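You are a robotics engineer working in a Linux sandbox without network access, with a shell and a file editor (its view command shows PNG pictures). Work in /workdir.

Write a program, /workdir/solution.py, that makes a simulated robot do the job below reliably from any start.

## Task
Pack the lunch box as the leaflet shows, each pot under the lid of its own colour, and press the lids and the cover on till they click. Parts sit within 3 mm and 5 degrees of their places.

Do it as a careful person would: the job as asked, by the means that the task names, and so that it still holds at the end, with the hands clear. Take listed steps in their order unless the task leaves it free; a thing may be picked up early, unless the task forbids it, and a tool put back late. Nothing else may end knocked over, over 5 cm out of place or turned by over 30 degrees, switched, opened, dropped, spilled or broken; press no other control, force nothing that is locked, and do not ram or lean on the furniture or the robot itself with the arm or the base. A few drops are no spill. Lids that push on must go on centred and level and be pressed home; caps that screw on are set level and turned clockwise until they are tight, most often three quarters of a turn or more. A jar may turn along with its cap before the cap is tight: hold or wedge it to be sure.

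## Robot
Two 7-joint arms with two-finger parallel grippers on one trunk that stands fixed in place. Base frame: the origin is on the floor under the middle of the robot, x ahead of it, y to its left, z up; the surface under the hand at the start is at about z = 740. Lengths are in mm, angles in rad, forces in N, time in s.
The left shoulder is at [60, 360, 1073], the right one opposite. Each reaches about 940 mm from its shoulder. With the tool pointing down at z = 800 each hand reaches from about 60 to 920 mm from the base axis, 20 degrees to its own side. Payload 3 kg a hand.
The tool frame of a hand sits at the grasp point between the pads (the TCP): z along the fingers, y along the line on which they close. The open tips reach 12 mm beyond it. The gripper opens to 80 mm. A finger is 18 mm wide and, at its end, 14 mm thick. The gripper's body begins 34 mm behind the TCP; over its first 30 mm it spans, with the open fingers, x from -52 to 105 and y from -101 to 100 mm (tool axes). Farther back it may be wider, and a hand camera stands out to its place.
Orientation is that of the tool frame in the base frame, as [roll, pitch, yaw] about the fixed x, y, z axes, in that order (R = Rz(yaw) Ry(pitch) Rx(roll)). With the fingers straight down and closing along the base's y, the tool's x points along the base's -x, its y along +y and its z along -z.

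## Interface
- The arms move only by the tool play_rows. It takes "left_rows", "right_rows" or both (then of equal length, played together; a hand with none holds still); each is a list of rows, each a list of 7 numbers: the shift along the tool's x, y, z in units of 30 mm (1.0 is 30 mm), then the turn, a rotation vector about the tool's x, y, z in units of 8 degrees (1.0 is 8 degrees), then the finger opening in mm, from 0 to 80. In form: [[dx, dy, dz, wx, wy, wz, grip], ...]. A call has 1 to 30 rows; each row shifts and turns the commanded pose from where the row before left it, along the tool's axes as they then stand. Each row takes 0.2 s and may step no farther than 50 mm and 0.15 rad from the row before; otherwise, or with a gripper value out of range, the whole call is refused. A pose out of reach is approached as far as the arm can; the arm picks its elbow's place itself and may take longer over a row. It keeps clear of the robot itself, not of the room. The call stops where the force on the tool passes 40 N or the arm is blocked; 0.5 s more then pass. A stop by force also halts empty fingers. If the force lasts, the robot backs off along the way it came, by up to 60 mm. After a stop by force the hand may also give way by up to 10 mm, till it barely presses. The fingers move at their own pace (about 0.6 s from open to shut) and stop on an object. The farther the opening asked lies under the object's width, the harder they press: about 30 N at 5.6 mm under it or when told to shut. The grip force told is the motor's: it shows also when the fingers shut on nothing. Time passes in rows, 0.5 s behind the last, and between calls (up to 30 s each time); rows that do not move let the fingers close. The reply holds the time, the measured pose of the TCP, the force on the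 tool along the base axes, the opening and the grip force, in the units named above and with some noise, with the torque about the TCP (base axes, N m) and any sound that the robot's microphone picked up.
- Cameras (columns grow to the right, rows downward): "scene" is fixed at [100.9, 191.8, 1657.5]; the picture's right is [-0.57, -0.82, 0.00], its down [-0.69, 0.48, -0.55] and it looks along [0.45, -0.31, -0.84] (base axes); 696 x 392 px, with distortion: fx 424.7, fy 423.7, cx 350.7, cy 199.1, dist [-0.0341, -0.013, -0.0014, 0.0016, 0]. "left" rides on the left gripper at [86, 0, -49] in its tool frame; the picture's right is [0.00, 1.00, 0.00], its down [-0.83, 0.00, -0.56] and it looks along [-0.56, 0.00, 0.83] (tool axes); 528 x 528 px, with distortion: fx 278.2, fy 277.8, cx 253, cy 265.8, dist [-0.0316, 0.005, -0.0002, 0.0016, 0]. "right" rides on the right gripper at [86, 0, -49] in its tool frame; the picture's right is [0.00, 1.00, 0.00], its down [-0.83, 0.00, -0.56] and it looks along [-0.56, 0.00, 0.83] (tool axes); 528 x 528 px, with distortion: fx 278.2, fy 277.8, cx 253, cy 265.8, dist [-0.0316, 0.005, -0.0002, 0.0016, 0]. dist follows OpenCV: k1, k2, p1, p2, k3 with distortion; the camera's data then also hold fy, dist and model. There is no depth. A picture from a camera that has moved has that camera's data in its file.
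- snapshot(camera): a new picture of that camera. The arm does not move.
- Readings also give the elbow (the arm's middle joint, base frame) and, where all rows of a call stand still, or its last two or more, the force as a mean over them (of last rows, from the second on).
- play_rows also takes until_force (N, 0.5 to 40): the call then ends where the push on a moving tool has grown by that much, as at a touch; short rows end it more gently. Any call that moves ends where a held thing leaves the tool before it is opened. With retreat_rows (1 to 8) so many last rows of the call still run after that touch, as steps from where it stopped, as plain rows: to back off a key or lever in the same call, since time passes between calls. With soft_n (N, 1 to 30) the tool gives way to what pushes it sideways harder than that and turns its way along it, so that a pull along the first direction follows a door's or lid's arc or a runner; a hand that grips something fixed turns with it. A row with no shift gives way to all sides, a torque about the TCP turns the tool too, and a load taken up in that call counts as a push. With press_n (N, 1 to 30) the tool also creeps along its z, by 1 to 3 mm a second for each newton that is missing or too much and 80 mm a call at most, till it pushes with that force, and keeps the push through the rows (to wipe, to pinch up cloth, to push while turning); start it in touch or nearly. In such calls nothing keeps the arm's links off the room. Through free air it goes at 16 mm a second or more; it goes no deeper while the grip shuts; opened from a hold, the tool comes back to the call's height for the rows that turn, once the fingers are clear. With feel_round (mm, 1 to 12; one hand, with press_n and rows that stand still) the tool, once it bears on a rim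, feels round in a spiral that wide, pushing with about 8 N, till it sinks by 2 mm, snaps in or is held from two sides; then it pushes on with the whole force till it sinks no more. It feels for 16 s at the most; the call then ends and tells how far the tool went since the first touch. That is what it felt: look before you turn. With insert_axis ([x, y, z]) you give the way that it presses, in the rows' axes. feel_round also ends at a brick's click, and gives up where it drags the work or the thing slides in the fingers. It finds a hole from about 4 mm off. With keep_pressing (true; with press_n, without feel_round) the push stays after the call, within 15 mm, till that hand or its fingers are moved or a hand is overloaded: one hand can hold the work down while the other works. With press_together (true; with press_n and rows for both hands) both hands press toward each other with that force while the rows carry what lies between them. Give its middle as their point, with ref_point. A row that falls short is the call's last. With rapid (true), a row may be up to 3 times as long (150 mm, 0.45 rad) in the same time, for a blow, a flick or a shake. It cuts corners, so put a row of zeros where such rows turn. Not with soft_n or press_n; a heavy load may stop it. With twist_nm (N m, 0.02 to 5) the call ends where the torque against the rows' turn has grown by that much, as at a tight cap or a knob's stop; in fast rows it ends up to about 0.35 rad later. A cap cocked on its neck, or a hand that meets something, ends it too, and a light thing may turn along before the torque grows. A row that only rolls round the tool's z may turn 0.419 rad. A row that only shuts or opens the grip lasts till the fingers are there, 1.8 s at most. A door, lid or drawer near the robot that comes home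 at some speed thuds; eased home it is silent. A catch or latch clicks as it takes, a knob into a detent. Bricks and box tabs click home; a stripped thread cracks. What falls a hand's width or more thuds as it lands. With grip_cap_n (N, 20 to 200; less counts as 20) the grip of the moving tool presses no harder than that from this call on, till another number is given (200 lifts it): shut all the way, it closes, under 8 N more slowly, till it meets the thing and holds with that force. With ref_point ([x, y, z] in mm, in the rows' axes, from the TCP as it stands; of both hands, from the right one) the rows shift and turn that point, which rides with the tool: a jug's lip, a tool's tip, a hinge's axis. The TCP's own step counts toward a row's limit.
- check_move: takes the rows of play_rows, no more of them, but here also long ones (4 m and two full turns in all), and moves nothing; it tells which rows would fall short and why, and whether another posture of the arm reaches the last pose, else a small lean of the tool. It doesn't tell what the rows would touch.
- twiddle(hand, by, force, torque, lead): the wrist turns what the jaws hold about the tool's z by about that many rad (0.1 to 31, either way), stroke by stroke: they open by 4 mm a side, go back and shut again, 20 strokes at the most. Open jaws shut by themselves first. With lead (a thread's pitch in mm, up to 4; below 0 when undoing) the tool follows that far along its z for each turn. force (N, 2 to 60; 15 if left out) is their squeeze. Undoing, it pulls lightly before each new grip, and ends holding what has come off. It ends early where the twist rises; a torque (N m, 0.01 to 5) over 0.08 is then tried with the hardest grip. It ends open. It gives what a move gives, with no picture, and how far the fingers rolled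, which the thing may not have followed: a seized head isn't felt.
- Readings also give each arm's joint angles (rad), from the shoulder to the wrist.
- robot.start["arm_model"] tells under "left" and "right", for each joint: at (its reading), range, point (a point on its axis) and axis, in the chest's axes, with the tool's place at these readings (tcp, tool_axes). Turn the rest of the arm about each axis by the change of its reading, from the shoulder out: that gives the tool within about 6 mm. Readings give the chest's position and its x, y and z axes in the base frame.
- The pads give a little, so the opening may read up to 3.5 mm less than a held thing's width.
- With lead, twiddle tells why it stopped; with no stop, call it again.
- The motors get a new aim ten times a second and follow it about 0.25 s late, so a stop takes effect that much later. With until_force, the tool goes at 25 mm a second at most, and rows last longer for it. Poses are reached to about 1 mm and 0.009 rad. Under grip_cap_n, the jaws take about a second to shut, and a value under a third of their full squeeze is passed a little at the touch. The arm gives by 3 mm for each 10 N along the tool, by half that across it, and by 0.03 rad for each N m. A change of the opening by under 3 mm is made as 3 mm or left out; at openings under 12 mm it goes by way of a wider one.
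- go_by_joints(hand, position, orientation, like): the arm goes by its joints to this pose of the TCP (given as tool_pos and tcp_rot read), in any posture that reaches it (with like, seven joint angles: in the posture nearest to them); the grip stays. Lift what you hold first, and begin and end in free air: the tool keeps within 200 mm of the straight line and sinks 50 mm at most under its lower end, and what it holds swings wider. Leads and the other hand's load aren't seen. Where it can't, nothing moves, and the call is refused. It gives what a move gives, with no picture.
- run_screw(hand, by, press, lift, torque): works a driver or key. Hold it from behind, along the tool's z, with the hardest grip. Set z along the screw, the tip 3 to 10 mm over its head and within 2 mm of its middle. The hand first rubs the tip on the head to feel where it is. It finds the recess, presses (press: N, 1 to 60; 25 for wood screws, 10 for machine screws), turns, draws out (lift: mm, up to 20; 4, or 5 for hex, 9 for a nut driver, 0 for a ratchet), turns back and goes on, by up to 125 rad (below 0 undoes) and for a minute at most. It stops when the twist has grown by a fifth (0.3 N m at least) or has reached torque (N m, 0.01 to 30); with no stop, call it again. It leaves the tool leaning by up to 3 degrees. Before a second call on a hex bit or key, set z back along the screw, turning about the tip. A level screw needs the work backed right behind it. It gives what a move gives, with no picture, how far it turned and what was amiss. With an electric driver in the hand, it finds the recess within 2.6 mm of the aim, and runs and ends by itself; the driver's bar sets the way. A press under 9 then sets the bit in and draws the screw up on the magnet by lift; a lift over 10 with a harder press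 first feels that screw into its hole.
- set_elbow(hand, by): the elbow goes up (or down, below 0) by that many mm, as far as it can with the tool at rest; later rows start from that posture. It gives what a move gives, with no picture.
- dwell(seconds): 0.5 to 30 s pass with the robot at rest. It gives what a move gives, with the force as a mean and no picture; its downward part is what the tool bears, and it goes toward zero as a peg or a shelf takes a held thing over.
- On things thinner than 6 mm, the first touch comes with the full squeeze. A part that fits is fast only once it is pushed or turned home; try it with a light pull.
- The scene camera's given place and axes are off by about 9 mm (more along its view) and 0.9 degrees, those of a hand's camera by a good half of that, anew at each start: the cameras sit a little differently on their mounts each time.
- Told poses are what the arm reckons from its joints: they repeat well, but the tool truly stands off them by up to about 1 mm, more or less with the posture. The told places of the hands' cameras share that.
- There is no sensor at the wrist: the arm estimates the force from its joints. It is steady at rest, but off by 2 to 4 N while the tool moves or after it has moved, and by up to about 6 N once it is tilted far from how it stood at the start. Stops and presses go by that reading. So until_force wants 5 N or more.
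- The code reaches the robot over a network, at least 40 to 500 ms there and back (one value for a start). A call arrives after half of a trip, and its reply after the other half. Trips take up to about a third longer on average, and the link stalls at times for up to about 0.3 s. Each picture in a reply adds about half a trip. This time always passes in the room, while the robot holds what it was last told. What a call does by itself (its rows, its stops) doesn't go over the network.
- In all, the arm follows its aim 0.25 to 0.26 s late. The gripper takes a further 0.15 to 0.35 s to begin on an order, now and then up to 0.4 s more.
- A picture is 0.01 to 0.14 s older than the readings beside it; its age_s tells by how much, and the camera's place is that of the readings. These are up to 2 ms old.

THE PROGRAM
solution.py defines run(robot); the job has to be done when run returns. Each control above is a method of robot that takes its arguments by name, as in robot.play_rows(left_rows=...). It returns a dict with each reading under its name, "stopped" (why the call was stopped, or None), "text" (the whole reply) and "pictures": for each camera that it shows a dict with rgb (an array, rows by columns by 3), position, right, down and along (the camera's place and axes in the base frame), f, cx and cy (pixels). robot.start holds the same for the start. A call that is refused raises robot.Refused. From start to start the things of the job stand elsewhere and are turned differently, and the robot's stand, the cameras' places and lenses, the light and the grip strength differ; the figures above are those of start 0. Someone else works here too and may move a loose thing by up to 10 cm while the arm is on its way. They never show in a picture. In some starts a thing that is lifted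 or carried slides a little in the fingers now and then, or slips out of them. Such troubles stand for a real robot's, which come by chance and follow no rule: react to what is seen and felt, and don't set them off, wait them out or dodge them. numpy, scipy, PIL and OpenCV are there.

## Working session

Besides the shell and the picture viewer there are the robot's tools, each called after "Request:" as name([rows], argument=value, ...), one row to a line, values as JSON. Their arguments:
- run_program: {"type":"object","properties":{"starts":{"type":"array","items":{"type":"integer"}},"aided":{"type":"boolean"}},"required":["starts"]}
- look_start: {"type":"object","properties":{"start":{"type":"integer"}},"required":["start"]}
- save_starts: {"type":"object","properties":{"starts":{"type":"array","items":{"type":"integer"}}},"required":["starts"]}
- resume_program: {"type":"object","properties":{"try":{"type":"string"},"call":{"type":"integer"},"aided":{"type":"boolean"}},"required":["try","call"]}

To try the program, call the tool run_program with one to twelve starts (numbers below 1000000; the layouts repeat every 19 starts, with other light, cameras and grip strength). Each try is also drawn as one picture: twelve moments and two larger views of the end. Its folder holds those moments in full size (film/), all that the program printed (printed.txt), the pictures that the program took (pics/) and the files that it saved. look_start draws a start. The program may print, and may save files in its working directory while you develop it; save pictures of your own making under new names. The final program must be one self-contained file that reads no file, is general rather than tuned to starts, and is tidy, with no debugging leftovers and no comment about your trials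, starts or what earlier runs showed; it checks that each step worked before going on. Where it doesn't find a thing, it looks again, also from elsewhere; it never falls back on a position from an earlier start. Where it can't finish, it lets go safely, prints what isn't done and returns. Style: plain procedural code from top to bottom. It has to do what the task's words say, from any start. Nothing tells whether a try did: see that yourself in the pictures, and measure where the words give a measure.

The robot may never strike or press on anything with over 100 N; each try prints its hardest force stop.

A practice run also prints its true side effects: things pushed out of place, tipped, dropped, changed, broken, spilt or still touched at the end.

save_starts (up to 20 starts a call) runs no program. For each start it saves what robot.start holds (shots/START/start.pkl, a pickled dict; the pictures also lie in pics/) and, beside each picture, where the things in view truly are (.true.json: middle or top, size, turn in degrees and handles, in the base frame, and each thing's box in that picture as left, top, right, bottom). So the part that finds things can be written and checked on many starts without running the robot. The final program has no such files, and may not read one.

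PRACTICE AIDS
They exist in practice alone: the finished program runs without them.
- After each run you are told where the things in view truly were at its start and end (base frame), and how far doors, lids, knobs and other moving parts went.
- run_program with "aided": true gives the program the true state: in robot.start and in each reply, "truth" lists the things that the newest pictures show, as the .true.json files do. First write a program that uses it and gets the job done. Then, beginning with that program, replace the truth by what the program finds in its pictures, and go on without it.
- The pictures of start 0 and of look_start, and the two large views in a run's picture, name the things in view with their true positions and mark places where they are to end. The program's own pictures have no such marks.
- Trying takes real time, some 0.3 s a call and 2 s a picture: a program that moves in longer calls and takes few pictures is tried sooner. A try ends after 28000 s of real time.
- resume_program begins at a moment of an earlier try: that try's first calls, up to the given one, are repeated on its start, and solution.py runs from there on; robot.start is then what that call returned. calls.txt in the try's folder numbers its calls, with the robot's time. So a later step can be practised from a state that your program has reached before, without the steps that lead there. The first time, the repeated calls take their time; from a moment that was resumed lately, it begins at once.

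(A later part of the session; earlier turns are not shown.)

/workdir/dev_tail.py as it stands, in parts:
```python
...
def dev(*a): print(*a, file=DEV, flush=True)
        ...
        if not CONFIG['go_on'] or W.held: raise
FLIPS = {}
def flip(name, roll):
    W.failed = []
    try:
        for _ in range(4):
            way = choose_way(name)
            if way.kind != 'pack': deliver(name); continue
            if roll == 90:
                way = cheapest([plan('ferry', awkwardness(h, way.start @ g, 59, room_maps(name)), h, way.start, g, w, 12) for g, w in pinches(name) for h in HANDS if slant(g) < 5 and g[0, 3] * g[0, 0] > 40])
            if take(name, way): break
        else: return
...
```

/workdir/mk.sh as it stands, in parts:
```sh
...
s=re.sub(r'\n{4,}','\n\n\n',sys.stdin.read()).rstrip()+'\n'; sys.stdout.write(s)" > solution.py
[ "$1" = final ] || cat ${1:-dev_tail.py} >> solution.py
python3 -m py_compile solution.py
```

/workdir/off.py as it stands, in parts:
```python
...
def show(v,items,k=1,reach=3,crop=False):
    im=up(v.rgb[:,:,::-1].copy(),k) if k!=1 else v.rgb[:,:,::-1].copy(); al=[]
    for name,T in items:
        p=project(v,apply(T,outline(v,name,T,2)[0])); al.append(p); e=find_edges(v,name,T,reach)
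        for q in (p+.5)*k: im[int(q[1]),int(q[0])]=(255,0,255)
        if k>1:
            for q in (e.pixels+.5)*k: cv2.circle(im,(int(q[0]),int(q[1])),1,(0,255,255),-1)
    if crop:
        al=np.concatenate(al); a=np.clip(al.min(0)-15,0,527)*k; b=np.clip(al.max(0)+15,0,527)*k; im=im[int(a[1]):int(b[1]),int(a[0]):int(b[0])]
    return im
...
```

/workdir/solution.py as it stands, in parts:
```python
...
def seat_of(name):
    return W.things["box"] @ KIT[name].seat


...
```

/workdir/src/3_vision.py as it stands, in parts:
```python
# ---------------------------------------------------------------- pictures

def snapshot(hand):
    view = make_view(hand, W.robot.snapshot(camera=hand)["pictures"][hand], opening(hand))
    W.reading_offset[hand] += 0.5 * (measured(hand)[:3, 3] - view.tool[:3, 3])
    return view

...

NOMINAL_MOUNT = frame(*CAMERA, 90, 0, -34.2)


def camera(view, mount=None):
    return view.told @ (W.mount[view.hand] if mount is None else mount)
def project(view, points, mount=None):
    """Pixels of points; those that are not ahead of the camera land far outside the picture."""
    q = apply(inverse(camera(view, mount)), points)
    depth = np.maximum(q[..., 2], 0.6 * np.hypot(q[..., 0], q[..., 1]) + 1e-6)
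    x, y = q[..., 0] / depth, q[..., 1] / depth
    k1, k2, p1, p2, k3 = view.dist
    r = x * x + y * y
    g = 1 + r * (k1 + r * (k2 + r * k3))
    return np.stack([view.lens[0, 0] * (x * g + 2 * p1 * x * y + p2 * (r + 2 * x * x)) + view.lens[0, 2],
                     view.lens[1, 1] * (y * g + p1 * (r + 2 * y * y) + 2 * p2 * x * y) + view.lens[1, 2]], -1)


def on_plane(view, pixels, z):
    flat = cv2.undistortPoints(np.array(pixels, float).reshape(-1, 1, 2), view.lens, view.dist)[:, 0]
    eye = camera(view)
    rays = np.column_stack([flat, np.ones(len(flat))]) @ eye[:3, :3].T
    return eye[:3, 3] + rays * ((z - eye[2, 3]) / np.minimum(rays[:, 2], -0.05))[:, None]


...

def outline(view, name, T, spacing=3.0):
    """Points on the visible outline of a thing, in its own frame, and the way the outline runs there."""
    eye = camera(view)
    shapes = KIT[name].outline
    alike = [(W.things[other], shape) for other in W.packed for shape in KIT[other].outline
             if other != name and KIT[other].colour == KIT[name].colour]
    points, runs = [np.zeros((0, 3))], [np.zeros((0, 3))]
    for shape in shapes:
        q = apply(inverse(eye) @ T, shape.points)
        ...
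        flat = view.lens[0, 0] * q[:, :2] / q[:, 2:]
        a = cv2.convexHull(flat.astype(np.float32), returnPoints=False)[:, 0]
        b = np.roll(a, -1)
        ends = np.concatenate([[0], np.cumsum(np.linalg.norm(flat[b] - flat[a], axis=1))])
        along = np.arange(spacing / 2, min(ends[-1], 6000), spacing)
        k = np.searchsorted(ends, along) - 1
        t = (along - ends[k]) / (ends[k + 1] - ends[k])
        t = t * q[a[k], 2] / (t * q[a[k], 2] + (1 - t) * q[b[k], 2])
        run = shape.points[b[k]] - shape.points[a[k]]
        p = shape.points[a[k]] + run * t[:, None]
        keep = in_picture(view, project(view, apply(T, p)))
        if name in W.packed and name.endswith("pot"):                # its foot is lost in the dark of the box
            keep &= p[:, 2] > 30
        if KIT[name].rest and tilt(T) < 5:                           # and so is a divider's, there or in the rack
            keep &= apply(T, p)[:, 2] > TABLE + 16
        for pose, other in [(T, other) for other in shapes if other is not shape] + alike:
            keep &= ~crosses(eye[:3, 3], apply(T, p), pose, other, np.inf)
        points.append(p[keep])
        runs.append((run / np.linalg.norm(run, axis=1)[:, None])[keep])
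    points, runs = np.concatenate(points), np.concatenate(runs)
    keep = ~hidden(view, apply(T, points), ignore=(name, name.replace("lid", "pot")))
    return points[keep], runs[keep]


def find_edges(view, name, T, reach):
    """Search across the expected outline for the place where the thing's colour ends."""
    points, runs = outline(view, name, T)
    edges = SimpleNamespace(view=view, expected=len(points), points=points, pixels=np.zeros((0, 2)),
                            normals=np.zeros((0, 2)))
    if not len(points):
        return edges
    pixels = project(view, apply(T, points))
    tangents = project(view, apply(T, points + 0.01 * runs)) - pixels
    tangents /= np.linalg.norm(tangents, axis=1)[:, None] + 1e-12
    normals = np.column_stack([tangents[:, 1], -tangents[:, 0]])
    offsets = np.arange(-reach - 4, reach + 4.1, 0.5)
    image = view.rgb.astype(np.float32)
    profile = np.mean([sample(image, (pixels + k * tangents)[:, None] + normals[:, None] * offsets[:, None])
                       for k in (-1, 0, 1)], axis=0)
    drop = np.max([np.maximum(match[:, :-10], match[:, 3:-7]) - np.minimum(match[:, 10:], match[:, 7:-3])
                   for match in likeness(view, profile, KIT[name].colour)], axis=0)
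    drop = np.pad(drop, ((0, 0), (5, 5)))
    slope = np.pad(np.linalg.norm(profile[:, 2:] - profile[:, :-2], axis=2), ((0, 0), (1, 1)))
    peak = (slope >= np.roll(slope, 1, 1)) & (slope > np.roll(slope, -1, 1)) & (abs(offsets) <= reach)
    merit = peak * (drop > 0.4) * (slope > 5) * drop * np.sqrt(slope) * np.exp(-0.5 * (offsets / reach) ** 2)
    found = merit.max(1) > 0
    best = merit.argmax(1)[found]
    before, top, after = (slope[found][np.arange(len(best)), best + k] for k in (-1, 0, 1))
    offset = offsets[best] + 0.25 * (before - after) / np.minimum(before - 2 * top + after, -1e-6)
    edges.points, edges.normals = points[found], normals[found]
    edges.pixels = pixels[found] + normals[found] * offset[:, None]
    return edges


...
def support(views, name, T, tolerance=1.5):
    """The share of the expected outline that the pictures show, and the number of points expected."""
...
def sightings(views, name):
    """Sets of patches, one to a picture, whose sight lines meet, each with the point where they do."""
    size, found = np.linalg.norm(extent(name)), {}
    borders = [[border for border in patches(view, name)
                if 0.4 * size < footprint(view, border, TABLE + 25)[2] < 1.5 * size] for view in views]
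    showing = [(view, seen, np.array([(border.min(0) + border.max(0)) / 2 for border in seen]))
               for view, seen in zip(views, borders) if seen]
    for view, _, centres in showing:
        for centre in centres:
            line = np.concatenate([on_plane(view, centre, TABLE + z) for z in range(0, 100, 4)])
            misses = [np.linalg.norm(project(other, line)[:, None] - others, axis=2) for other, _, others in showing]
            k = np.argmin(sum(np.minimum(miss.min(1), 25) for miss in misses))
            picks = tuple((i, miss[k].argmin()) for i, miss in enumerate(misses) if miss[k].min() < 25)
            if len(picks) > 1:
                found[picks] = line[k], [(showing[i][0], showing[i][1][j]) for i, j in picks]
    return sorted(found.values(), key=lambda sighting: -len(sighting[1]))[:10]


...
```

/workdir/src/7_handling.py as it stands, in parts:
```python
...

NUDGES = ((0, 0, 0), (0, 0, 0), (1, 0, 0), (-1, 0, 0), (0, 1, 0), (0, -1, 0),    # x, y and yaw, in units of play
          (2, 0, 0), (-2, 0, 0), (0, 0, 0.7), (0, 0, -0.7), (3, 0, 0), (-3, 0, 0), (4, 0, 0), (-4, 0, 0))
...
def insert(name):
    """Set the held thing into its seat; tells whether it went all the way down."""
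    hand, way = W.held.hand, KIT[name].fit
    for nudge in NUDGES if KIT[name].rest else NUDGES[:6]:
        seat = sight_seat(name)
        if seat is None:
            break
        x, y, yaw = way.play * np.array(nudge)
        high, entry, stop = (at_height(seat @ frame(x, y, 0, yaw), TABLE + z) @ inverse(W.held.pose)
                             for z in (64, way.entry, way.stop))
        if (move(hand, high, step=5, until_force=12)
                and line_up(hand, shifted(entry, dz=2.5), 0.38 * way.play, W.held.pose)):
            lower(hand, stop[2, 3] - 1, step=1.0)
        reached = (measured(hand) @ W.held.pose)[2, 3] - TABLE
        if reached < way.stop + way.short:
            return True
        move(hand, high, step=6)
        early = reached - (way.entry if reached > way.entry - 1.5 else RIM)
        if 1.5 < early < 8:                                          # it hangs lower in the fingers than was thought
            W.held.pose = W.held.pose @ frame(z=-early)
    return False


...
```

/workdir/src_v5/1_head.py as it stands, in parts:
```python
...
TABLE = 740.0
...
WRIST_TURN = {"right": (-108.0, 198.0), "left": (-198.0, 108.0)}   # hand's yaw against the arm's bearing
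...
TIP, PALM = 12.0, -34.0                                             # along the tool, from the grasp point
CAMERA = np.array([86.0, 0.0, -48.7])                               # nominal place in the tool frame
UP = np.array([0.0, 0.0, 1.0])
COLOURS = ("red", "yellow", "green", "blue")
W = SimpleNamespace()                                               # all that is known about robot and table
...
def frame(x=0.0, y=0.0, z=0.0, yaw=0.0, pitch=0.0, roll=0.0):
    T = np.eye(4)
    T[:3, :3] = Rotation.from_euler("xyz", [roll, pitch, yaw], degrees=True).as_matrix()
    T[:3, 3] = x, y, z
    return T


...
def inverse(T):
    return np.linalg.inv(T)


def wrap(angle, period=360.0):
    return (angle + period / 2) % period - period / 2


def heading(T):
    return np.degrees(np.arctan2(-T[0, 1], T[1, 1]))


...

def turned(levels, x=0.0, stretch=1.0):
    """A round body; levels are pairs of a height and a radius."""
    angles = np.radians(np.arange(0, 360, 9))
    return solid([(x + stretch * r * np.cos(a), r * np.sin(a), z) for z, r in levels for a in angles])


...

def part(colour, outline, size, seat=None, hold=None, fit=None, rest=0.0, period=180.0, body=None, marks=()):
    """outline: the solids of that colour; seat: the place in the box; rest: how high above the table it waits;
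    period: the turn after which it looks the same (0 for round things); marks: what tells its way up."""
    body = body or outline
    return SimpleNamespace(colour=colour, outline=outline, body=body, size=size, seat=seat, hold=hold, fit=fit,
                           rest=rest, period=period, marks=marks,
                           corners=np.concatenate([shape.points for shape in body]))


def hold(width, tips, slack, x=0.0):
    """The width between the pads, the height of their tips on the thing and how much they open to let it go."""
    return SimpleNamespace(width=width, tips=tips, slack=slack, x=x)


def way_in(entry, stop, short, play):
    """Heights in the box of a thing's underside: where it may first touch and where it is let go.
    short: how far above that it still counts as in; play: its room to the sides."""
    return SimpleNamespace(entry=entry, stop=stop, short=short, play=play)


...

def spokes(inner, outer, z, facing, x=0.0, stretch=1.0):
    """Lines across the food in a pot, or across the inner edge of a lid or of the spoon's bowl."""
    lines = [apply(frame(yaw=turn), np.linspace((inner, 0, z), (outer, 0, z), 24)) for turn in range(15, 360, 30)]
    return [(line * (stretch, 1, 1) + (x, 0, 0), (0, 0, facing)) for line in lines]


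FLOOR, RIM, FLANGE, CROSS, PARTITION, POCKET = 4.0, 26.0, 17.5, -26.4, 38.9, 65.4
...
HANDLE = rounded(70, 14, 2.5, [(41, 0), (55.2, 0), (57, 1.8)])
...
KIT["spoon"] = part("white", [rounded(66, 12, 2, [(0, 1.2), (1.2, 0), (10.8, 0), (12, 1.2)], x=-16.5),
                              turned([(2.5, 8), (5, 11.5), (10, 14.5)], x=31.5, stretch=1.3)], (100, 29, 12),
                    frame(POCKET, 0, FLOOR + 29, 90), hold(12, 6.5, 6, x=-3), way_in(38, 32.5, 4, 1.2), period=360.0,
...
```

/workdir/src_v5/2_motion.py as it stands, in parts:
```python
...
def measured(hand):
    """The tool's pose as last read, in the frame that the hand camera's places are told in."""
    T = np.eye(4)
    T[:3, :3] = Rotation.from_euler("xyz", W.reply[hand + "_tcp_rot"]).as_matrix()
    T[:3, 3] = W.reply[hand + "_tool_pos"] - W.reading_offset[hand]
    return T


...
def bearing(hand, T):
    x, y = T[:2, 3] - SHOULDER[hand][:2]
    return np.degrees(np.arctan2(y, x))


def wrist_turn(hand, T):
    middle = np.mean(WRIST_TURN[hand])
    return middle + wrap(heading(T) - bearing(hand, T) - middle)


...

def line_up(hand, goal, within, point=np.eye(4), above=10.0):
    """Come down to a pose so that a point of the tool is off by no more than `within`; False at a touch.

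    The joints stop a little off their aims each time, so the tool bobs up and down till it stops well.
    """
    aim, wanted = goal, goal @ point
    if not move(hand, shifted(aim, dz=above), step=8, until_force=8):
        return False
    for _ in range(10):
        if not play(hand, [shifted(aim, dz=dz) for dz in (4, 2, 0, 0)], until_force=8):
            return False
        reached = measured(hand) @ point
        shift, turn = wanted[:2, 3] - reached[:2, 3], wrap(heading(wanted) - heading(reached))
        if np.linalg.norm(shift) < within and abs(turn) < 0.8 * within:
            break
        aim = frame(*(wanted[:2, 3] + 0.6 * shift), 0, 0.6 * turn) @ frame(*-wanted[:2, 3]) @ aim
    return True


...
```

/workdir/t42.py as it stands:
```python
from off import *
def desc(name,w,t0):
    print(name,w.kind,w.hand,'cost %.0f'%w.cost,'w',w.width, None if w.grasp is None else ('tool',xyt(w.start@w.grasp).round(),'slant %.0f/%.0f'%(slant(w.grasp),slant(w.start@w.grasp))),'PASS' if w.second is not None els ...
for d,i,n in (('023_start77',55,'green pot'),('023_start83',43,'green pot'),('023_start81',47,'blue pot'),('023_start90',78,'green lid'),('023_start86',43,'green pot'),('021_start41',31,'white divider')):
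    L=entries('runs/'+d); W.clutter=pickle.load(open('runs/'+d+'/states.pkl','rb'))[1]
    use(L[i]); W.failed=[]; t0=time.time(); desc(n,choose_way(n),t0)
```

```bash
cd /workdir && python3 - <<'E'
import re
def sub(p,pairs):
    s=open(p).read()
    for a,b in pairs:
        assert a in s,(p,a)
        s=s.replace(a,b)
    open(p,'w').write(s)
sub('src/1_head.py',[
 ('def turned(levels, x=0.0, stretch=1.0)','def turned(levels, x=0.0, oval=1.0)'),('x + stretch * r','x + oval * r'),
 ('facing, x=0.0, stretch=1.0)','facing, x=0.0, oval=1.0)'),('(line * (stretch, 1, 1)','(line * (oval, 1, 1)'),('stretch=1.3','oval=1.3'),
 ('def part(colour, outline, size, seat=None, hold=None, fit=None, rest=0.0,','def part(colour, outline, size, seat=None, hold=None, way_in=None, rest=0.0,'),
 ('''hold=hold, fit=fit,
                           rest=rest, period=period, marks=marks,''','''hold=hold,
                           way_in=way_in, rest=rest, period=period, marks=marks,'''),
 ('def hold(','def pinch('),('def way_in(entry, stop, short, play)','def fitting(entry, stop, short, room)'),
 ('play: its room to the sides','room: its play to the sides'),('short=short, play=play','short=short, room=room'),
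 (' hold(',' pinch('),(' way_in(',' fitting('),
 ('''CAMERA = np.array([86.0, 0.0, -48.7])                               # nominal place in the tool frame
''',''),
])
sub('src/2_motion.py',[
 ('''    middle = np.mean(WRIST_TURN[hand])
    return middle + wrap(heading(T) - bearing(hand, T) - middle)''','''    mean = np.mean(WRIST_TURN[hand])
    return mean + wrap(heading(T) - bearing(hand, T) - mean)'''),
 ('def line_up(hand, goal, within,','def line_up(hand, goal, tolerance,'),('no more than `within`; False','no more than a tolerance; False'),
 ('< within and abs(turn) < 0.8 * within','< tolerance and abs(turn) < 0.8 * tolerance'),
])
sub('src/3_vision.py',[
 ('''NOMINAL_MOUNT = frame(*CAMERA, 90, 0, -34.2)


''',''),
 ('''- pictures

def snapshot''','''- pictures

NOMINAL_MOUNT = frame(86.0, 0.0, -48.7, 90, 0, -34.2)                # the hand camera in the tool frame


def snapshot'''),
 ('''    depth = np.maximum(q''','''    ahead = np.maximum(q'''),('q[..., 0] / depth, q[..., 1] / depth','q[..., 0] / ahead, q[..., 1] / ahead'),
 ('def outline(view','def visible_outline(view'),('points, runs = outline(view','points, runs = visible_outline(view'),
 ('''        run = shape.points[b[k]] - shape.points[a[k]]
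        p = shape.points[a[k]] + run * t[:, None]''','''        side = shape.points[b[k]] - shape.points[a[k]]
        p = shape.points[a[k]] + side * t[:, None]'''),('(run / np.linalg.norm(run, axis=1)','(side / np.linalg.norm(side, axis=1)'),
 ('''    for view, _, centres in showing:
        for centre in centres:
            line = np.concatenate([on_plane(view, centre,''','''    for view, _, pixels in showing:
        for pixel in pixels:
            line = np.concatenate([on_plane(view, pixel,'''),
])
sub('src/7_handling.py',[('KIT[name].fit','KIT[name].way_in'),('way.play','way.room'),('in units of play',"in units of room")])
sub('off.py',[('outline(v,name,T,2)','visible_outline(v,name,T,2)')])
sub('dev_tail.py',[('FLIPS = {}\n','''FLIPS = {}
_shows, _press, _insert = shows, press, insert
def shows(view, name):
    ok = _shows(view, name); T = W.things[name]
    dev('PLACED', name, ok, (inverse(seat_of(name)) @ T)[:2, 3], '%.2f/%d' % support([view], name, T, 2.5)); return ok
def press(hand, forces):
    ok = _press(hand, forces); dev('PRESSED', ok, round(measured(hand)[2, 3] - TIP - TABLE, 1)); return ok
def insert(name):
    n = W.robot.n; ok = _insert(name); dev('INSERTED', name, ok, W.robot.n - n, 'calls'); return ok
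''')])
E
python3 lint.py; ./mk.sh final; wc -l solution.py; sed -n 1,30p solution.py; sed -n '/^KIT = {/,/^STEPS/p' solution.py
```

```text
unused ['run']
long [198]
1630 solution.py
"""Pack the lunch box as its leaflet shows: dividers, pots, lids, ice pack, spoon, cover.

Lengths are in mm and angles in degrees.  A pose is a 4 x 4 matrix in the base frame.  A thing's own frame
sits in the middle of its underside, with x along its length.
"""
from contextlib import suppress
from functools import lru_cache
from itertools import product
from types import SimpleNamespace

import cv2
import numpy as np
from scipy.optimize import least_squares
from scipy.spatial import ConvexHull
from scipy.spatial.transform import Rotation

TABLE = 740.0
HANDS = ("right", "left")
OTHER = {"right": "left", "left": "right"}
SHOULDER = {"right": np.array([60.0, -360.0, 1073.0]), "left": np.array([60.0, 360.0, 1073.0])}
WRIST_TURN = {"right": (-108.0, 198.0), "left": (-198.0, 108.0)}   # hand's yaw against the arm's bearing
PARKED = {"right": (380.0, -600.0), "left": (380.0, 560.0)}
HIGH = 1020.0                                                       # above everything on the table
TIP, PALM = 12.0, -34.0                                             # along the tool, from the grasp point
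UP = np.array([0.0, 0.0, 1.0])
COLOURS = ("red", "yellow", "green", "blue")

W = SimpleNamespace()                                               # all that is known about robot and table


KIT = {
    "box": part("teal", [block((-97, 97), (-66.5, 66.5), (15.5, FLANGE)),
                         rounded(187, 126, 5, [(2, 2), (4, 0), (24.8, 0), (RIM, 1.2)])], (194, 133, RIM), period=360.0,
                body=[block((-93.5, 93.5), (60, 63), (0, RIM)), block((-93.5, 93.5), (-63, -60), (0, RIM)),
                      block((90.5, 93.5), (-63, 63), (0, RIM)), block((-93.5, -90.5), (-63, 63), (0, RIM)),
                      block((37.6, 40.2), (-63, 63), (0, RIM)), block((-92, 92), (-62, 62), (0, FLOOR - 1))]),
    "rack": part("wood", [block((-72, 72), (-34, 34), (0, 12))], (144, 68, 12)),
    "white divider": part("white", [block((-63.5, 63.5), (-2, 2), (0, 32))], (127, 4, 32), frame(CROSS, 0, FLOOR),
                          pinch(4, 18, 10), fitting(RIM, FLOOR, 12, 0.8), rest=4.0, marks=slot(25)),
    "orange divider": part("orange", [block((-59.5, 59.5), (-2, 2), (0, 32))], (119, 4, 32), frame(CROSS, 0, FLOOR, 90),
                           pinch(4, 18, 10, x=15), fitting(36, FLOOR, 12, 0.8), rest=4.0, marks=slot(7)),
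}
for _colour in COLOURS:
    KIT[_colour + " pot"] = part(_colour, [turned([(0, 23.3), (1.3, 24.5), (40, 24.5), (42, 23.0)])], (49, 49, 42),
                                 frame(*CELLS[_colour], FLOOR), pinch(49, 33.5, 6), fitting(36, FLOOR, 12, 1.5),
                                 period=0.0, marks=spokes(-15, 15, 41, 1))
for _colour in COLOURS:
    KIT[_colour + " lid"] = part(_colour, [turned([(0, 27.8), (11, 27.8), (12, 26.9)])], (55.5, 55.5, 12),
                                 frame(*CELLS[_colour], FLOOR + 33), pinch(55.5, 2, 5), fitting(46, 40, 2.5, 1.2),
                                 period=0.0, marks=spokes(17, 25.5, 0, -1))
KIT["ice pack"] = part("ice", [rounded(116.4, 47.4, 4, [(0, 4), (1.2, 1.2), (4, 0), (30, 0), (32.8, 1.2), (34, 4)])],
                       (116, 47, 34), frame(POCKET, 0, FLOOR, 90), pinch(47, 27, 3), fitting(RIM, 11, 6, 1.2),
                       marks=hollow(34))
KIT["spoon"] = part("white", [rounded(66, 12, 2, [(0, 1.2), (1.2, 0), (10.8, 0), (12, 1.2)], x=-16.5),
                              turned([(2.5, 8), (5, 11.5), (10, 14.5)], x=31.5, oval=1.3)], (100, 29, 12),
                    frame(POCKET, 0, FLOOR + 29, 90), pinch(12, 6.5, 6, x=-3), fitting(38, 32.5, 4, 1.2), period=360.0,
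                    marks=spokes(9, 14.5, 10, 1, x=31.5, oval=1.3))
KIT["cover"] = part("teal", [HANDLE], (194, 133, 57), frame(0, 0, FLANGE), pinch(14, 44, 14), fitting(RIM, 21, 2.5, 1.0),
                    body=[HANDLE, block((-97, 97), (-66.5, 66.5), (0, 41))])
STEPS = [name for name, thing in KIT.items() if thing.hold]
```

```bash
cd /workdir && python3 - <<'E'
p='src/1_head.py'; s=open(p).read()
a='''frame(0, 0, FLANGE), pinch(14, 44, 14), fitting(RIM, 21, 2.5, 1.0),
                    body=[HANDLE'''
assert a in s
s=s.replace(a,'''frame(0, 0, FLANGE), pinch(14, 44, 14),
                    fitting(RIM, 21, 2.5, 1.0), body=[HANDLE''')
open(p,'w').write(s)
E
python3 lint.py; ./cfg.sh "CONFIG.update(go_on=False)"; python3 t42.py | head -2
```

```text
unused ['run']
long []
green pot ferry right cost 157 w 42 ('tool', array([635., -56., 792.,  74.]), 'slant 90/0')  0.4s
green pot ferry right cost 46 w 49 ('tool', array([706.,  18., 769., 179.]), 'slant 50/40')  0.4s
Traceback (most recent call last):
  File "/workdir/t42.py", line 6, in <module>
    use(L[i]); W.failed=[]; t0=time.time(); desc(n,choose_way(n),t0)
                                            ~~~~^^^^^^^^^^^^^^^^^^^^
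  File "/workdir/t42.py", line 3, in desc
    print(name,w.kind,w.hand,'cost %.0f'%w.cost,'w',w.width, None if w.grasp is None else ('tool',xyt(w.start@w.grasp).round(),'slant %.0f/%.0f'%(slant(w.grasp),slant(w.start@w.grasp))),'PASS' if w.second is not None else '','%.1fs'%(time.time()-t0),flush=True)
    ~~~~~^^^^^^^^^^^^^^^^^^^^^^^^^^^^^^^^^^^^^^^^^^^^^^^^^^^^^^^^^^^^^^^^^^^^^^^^^^^^^^^^^^^^^^^^^^^^^^^^^^^^^^^^^^^^^^^^^^^^^^^^^^^^^^^^^^^^^^^^^^^^^^^^^^^^^^^^^^^^^^^^^^^^^^^^^^^^^^^^^^^^^^^^^^^^^^^^^^^^^^^^^^^^^^^^^^^^^^^^^^^^^^^^^^^^^^^^^^^^^^^^^^^^^^^^^^^^
BrokenPipeError: [Errno 32] Broken pipe
Exception ignored on flushing sys.stdout:
BrokenPipeError: [Errno 32] Broken pipe
```

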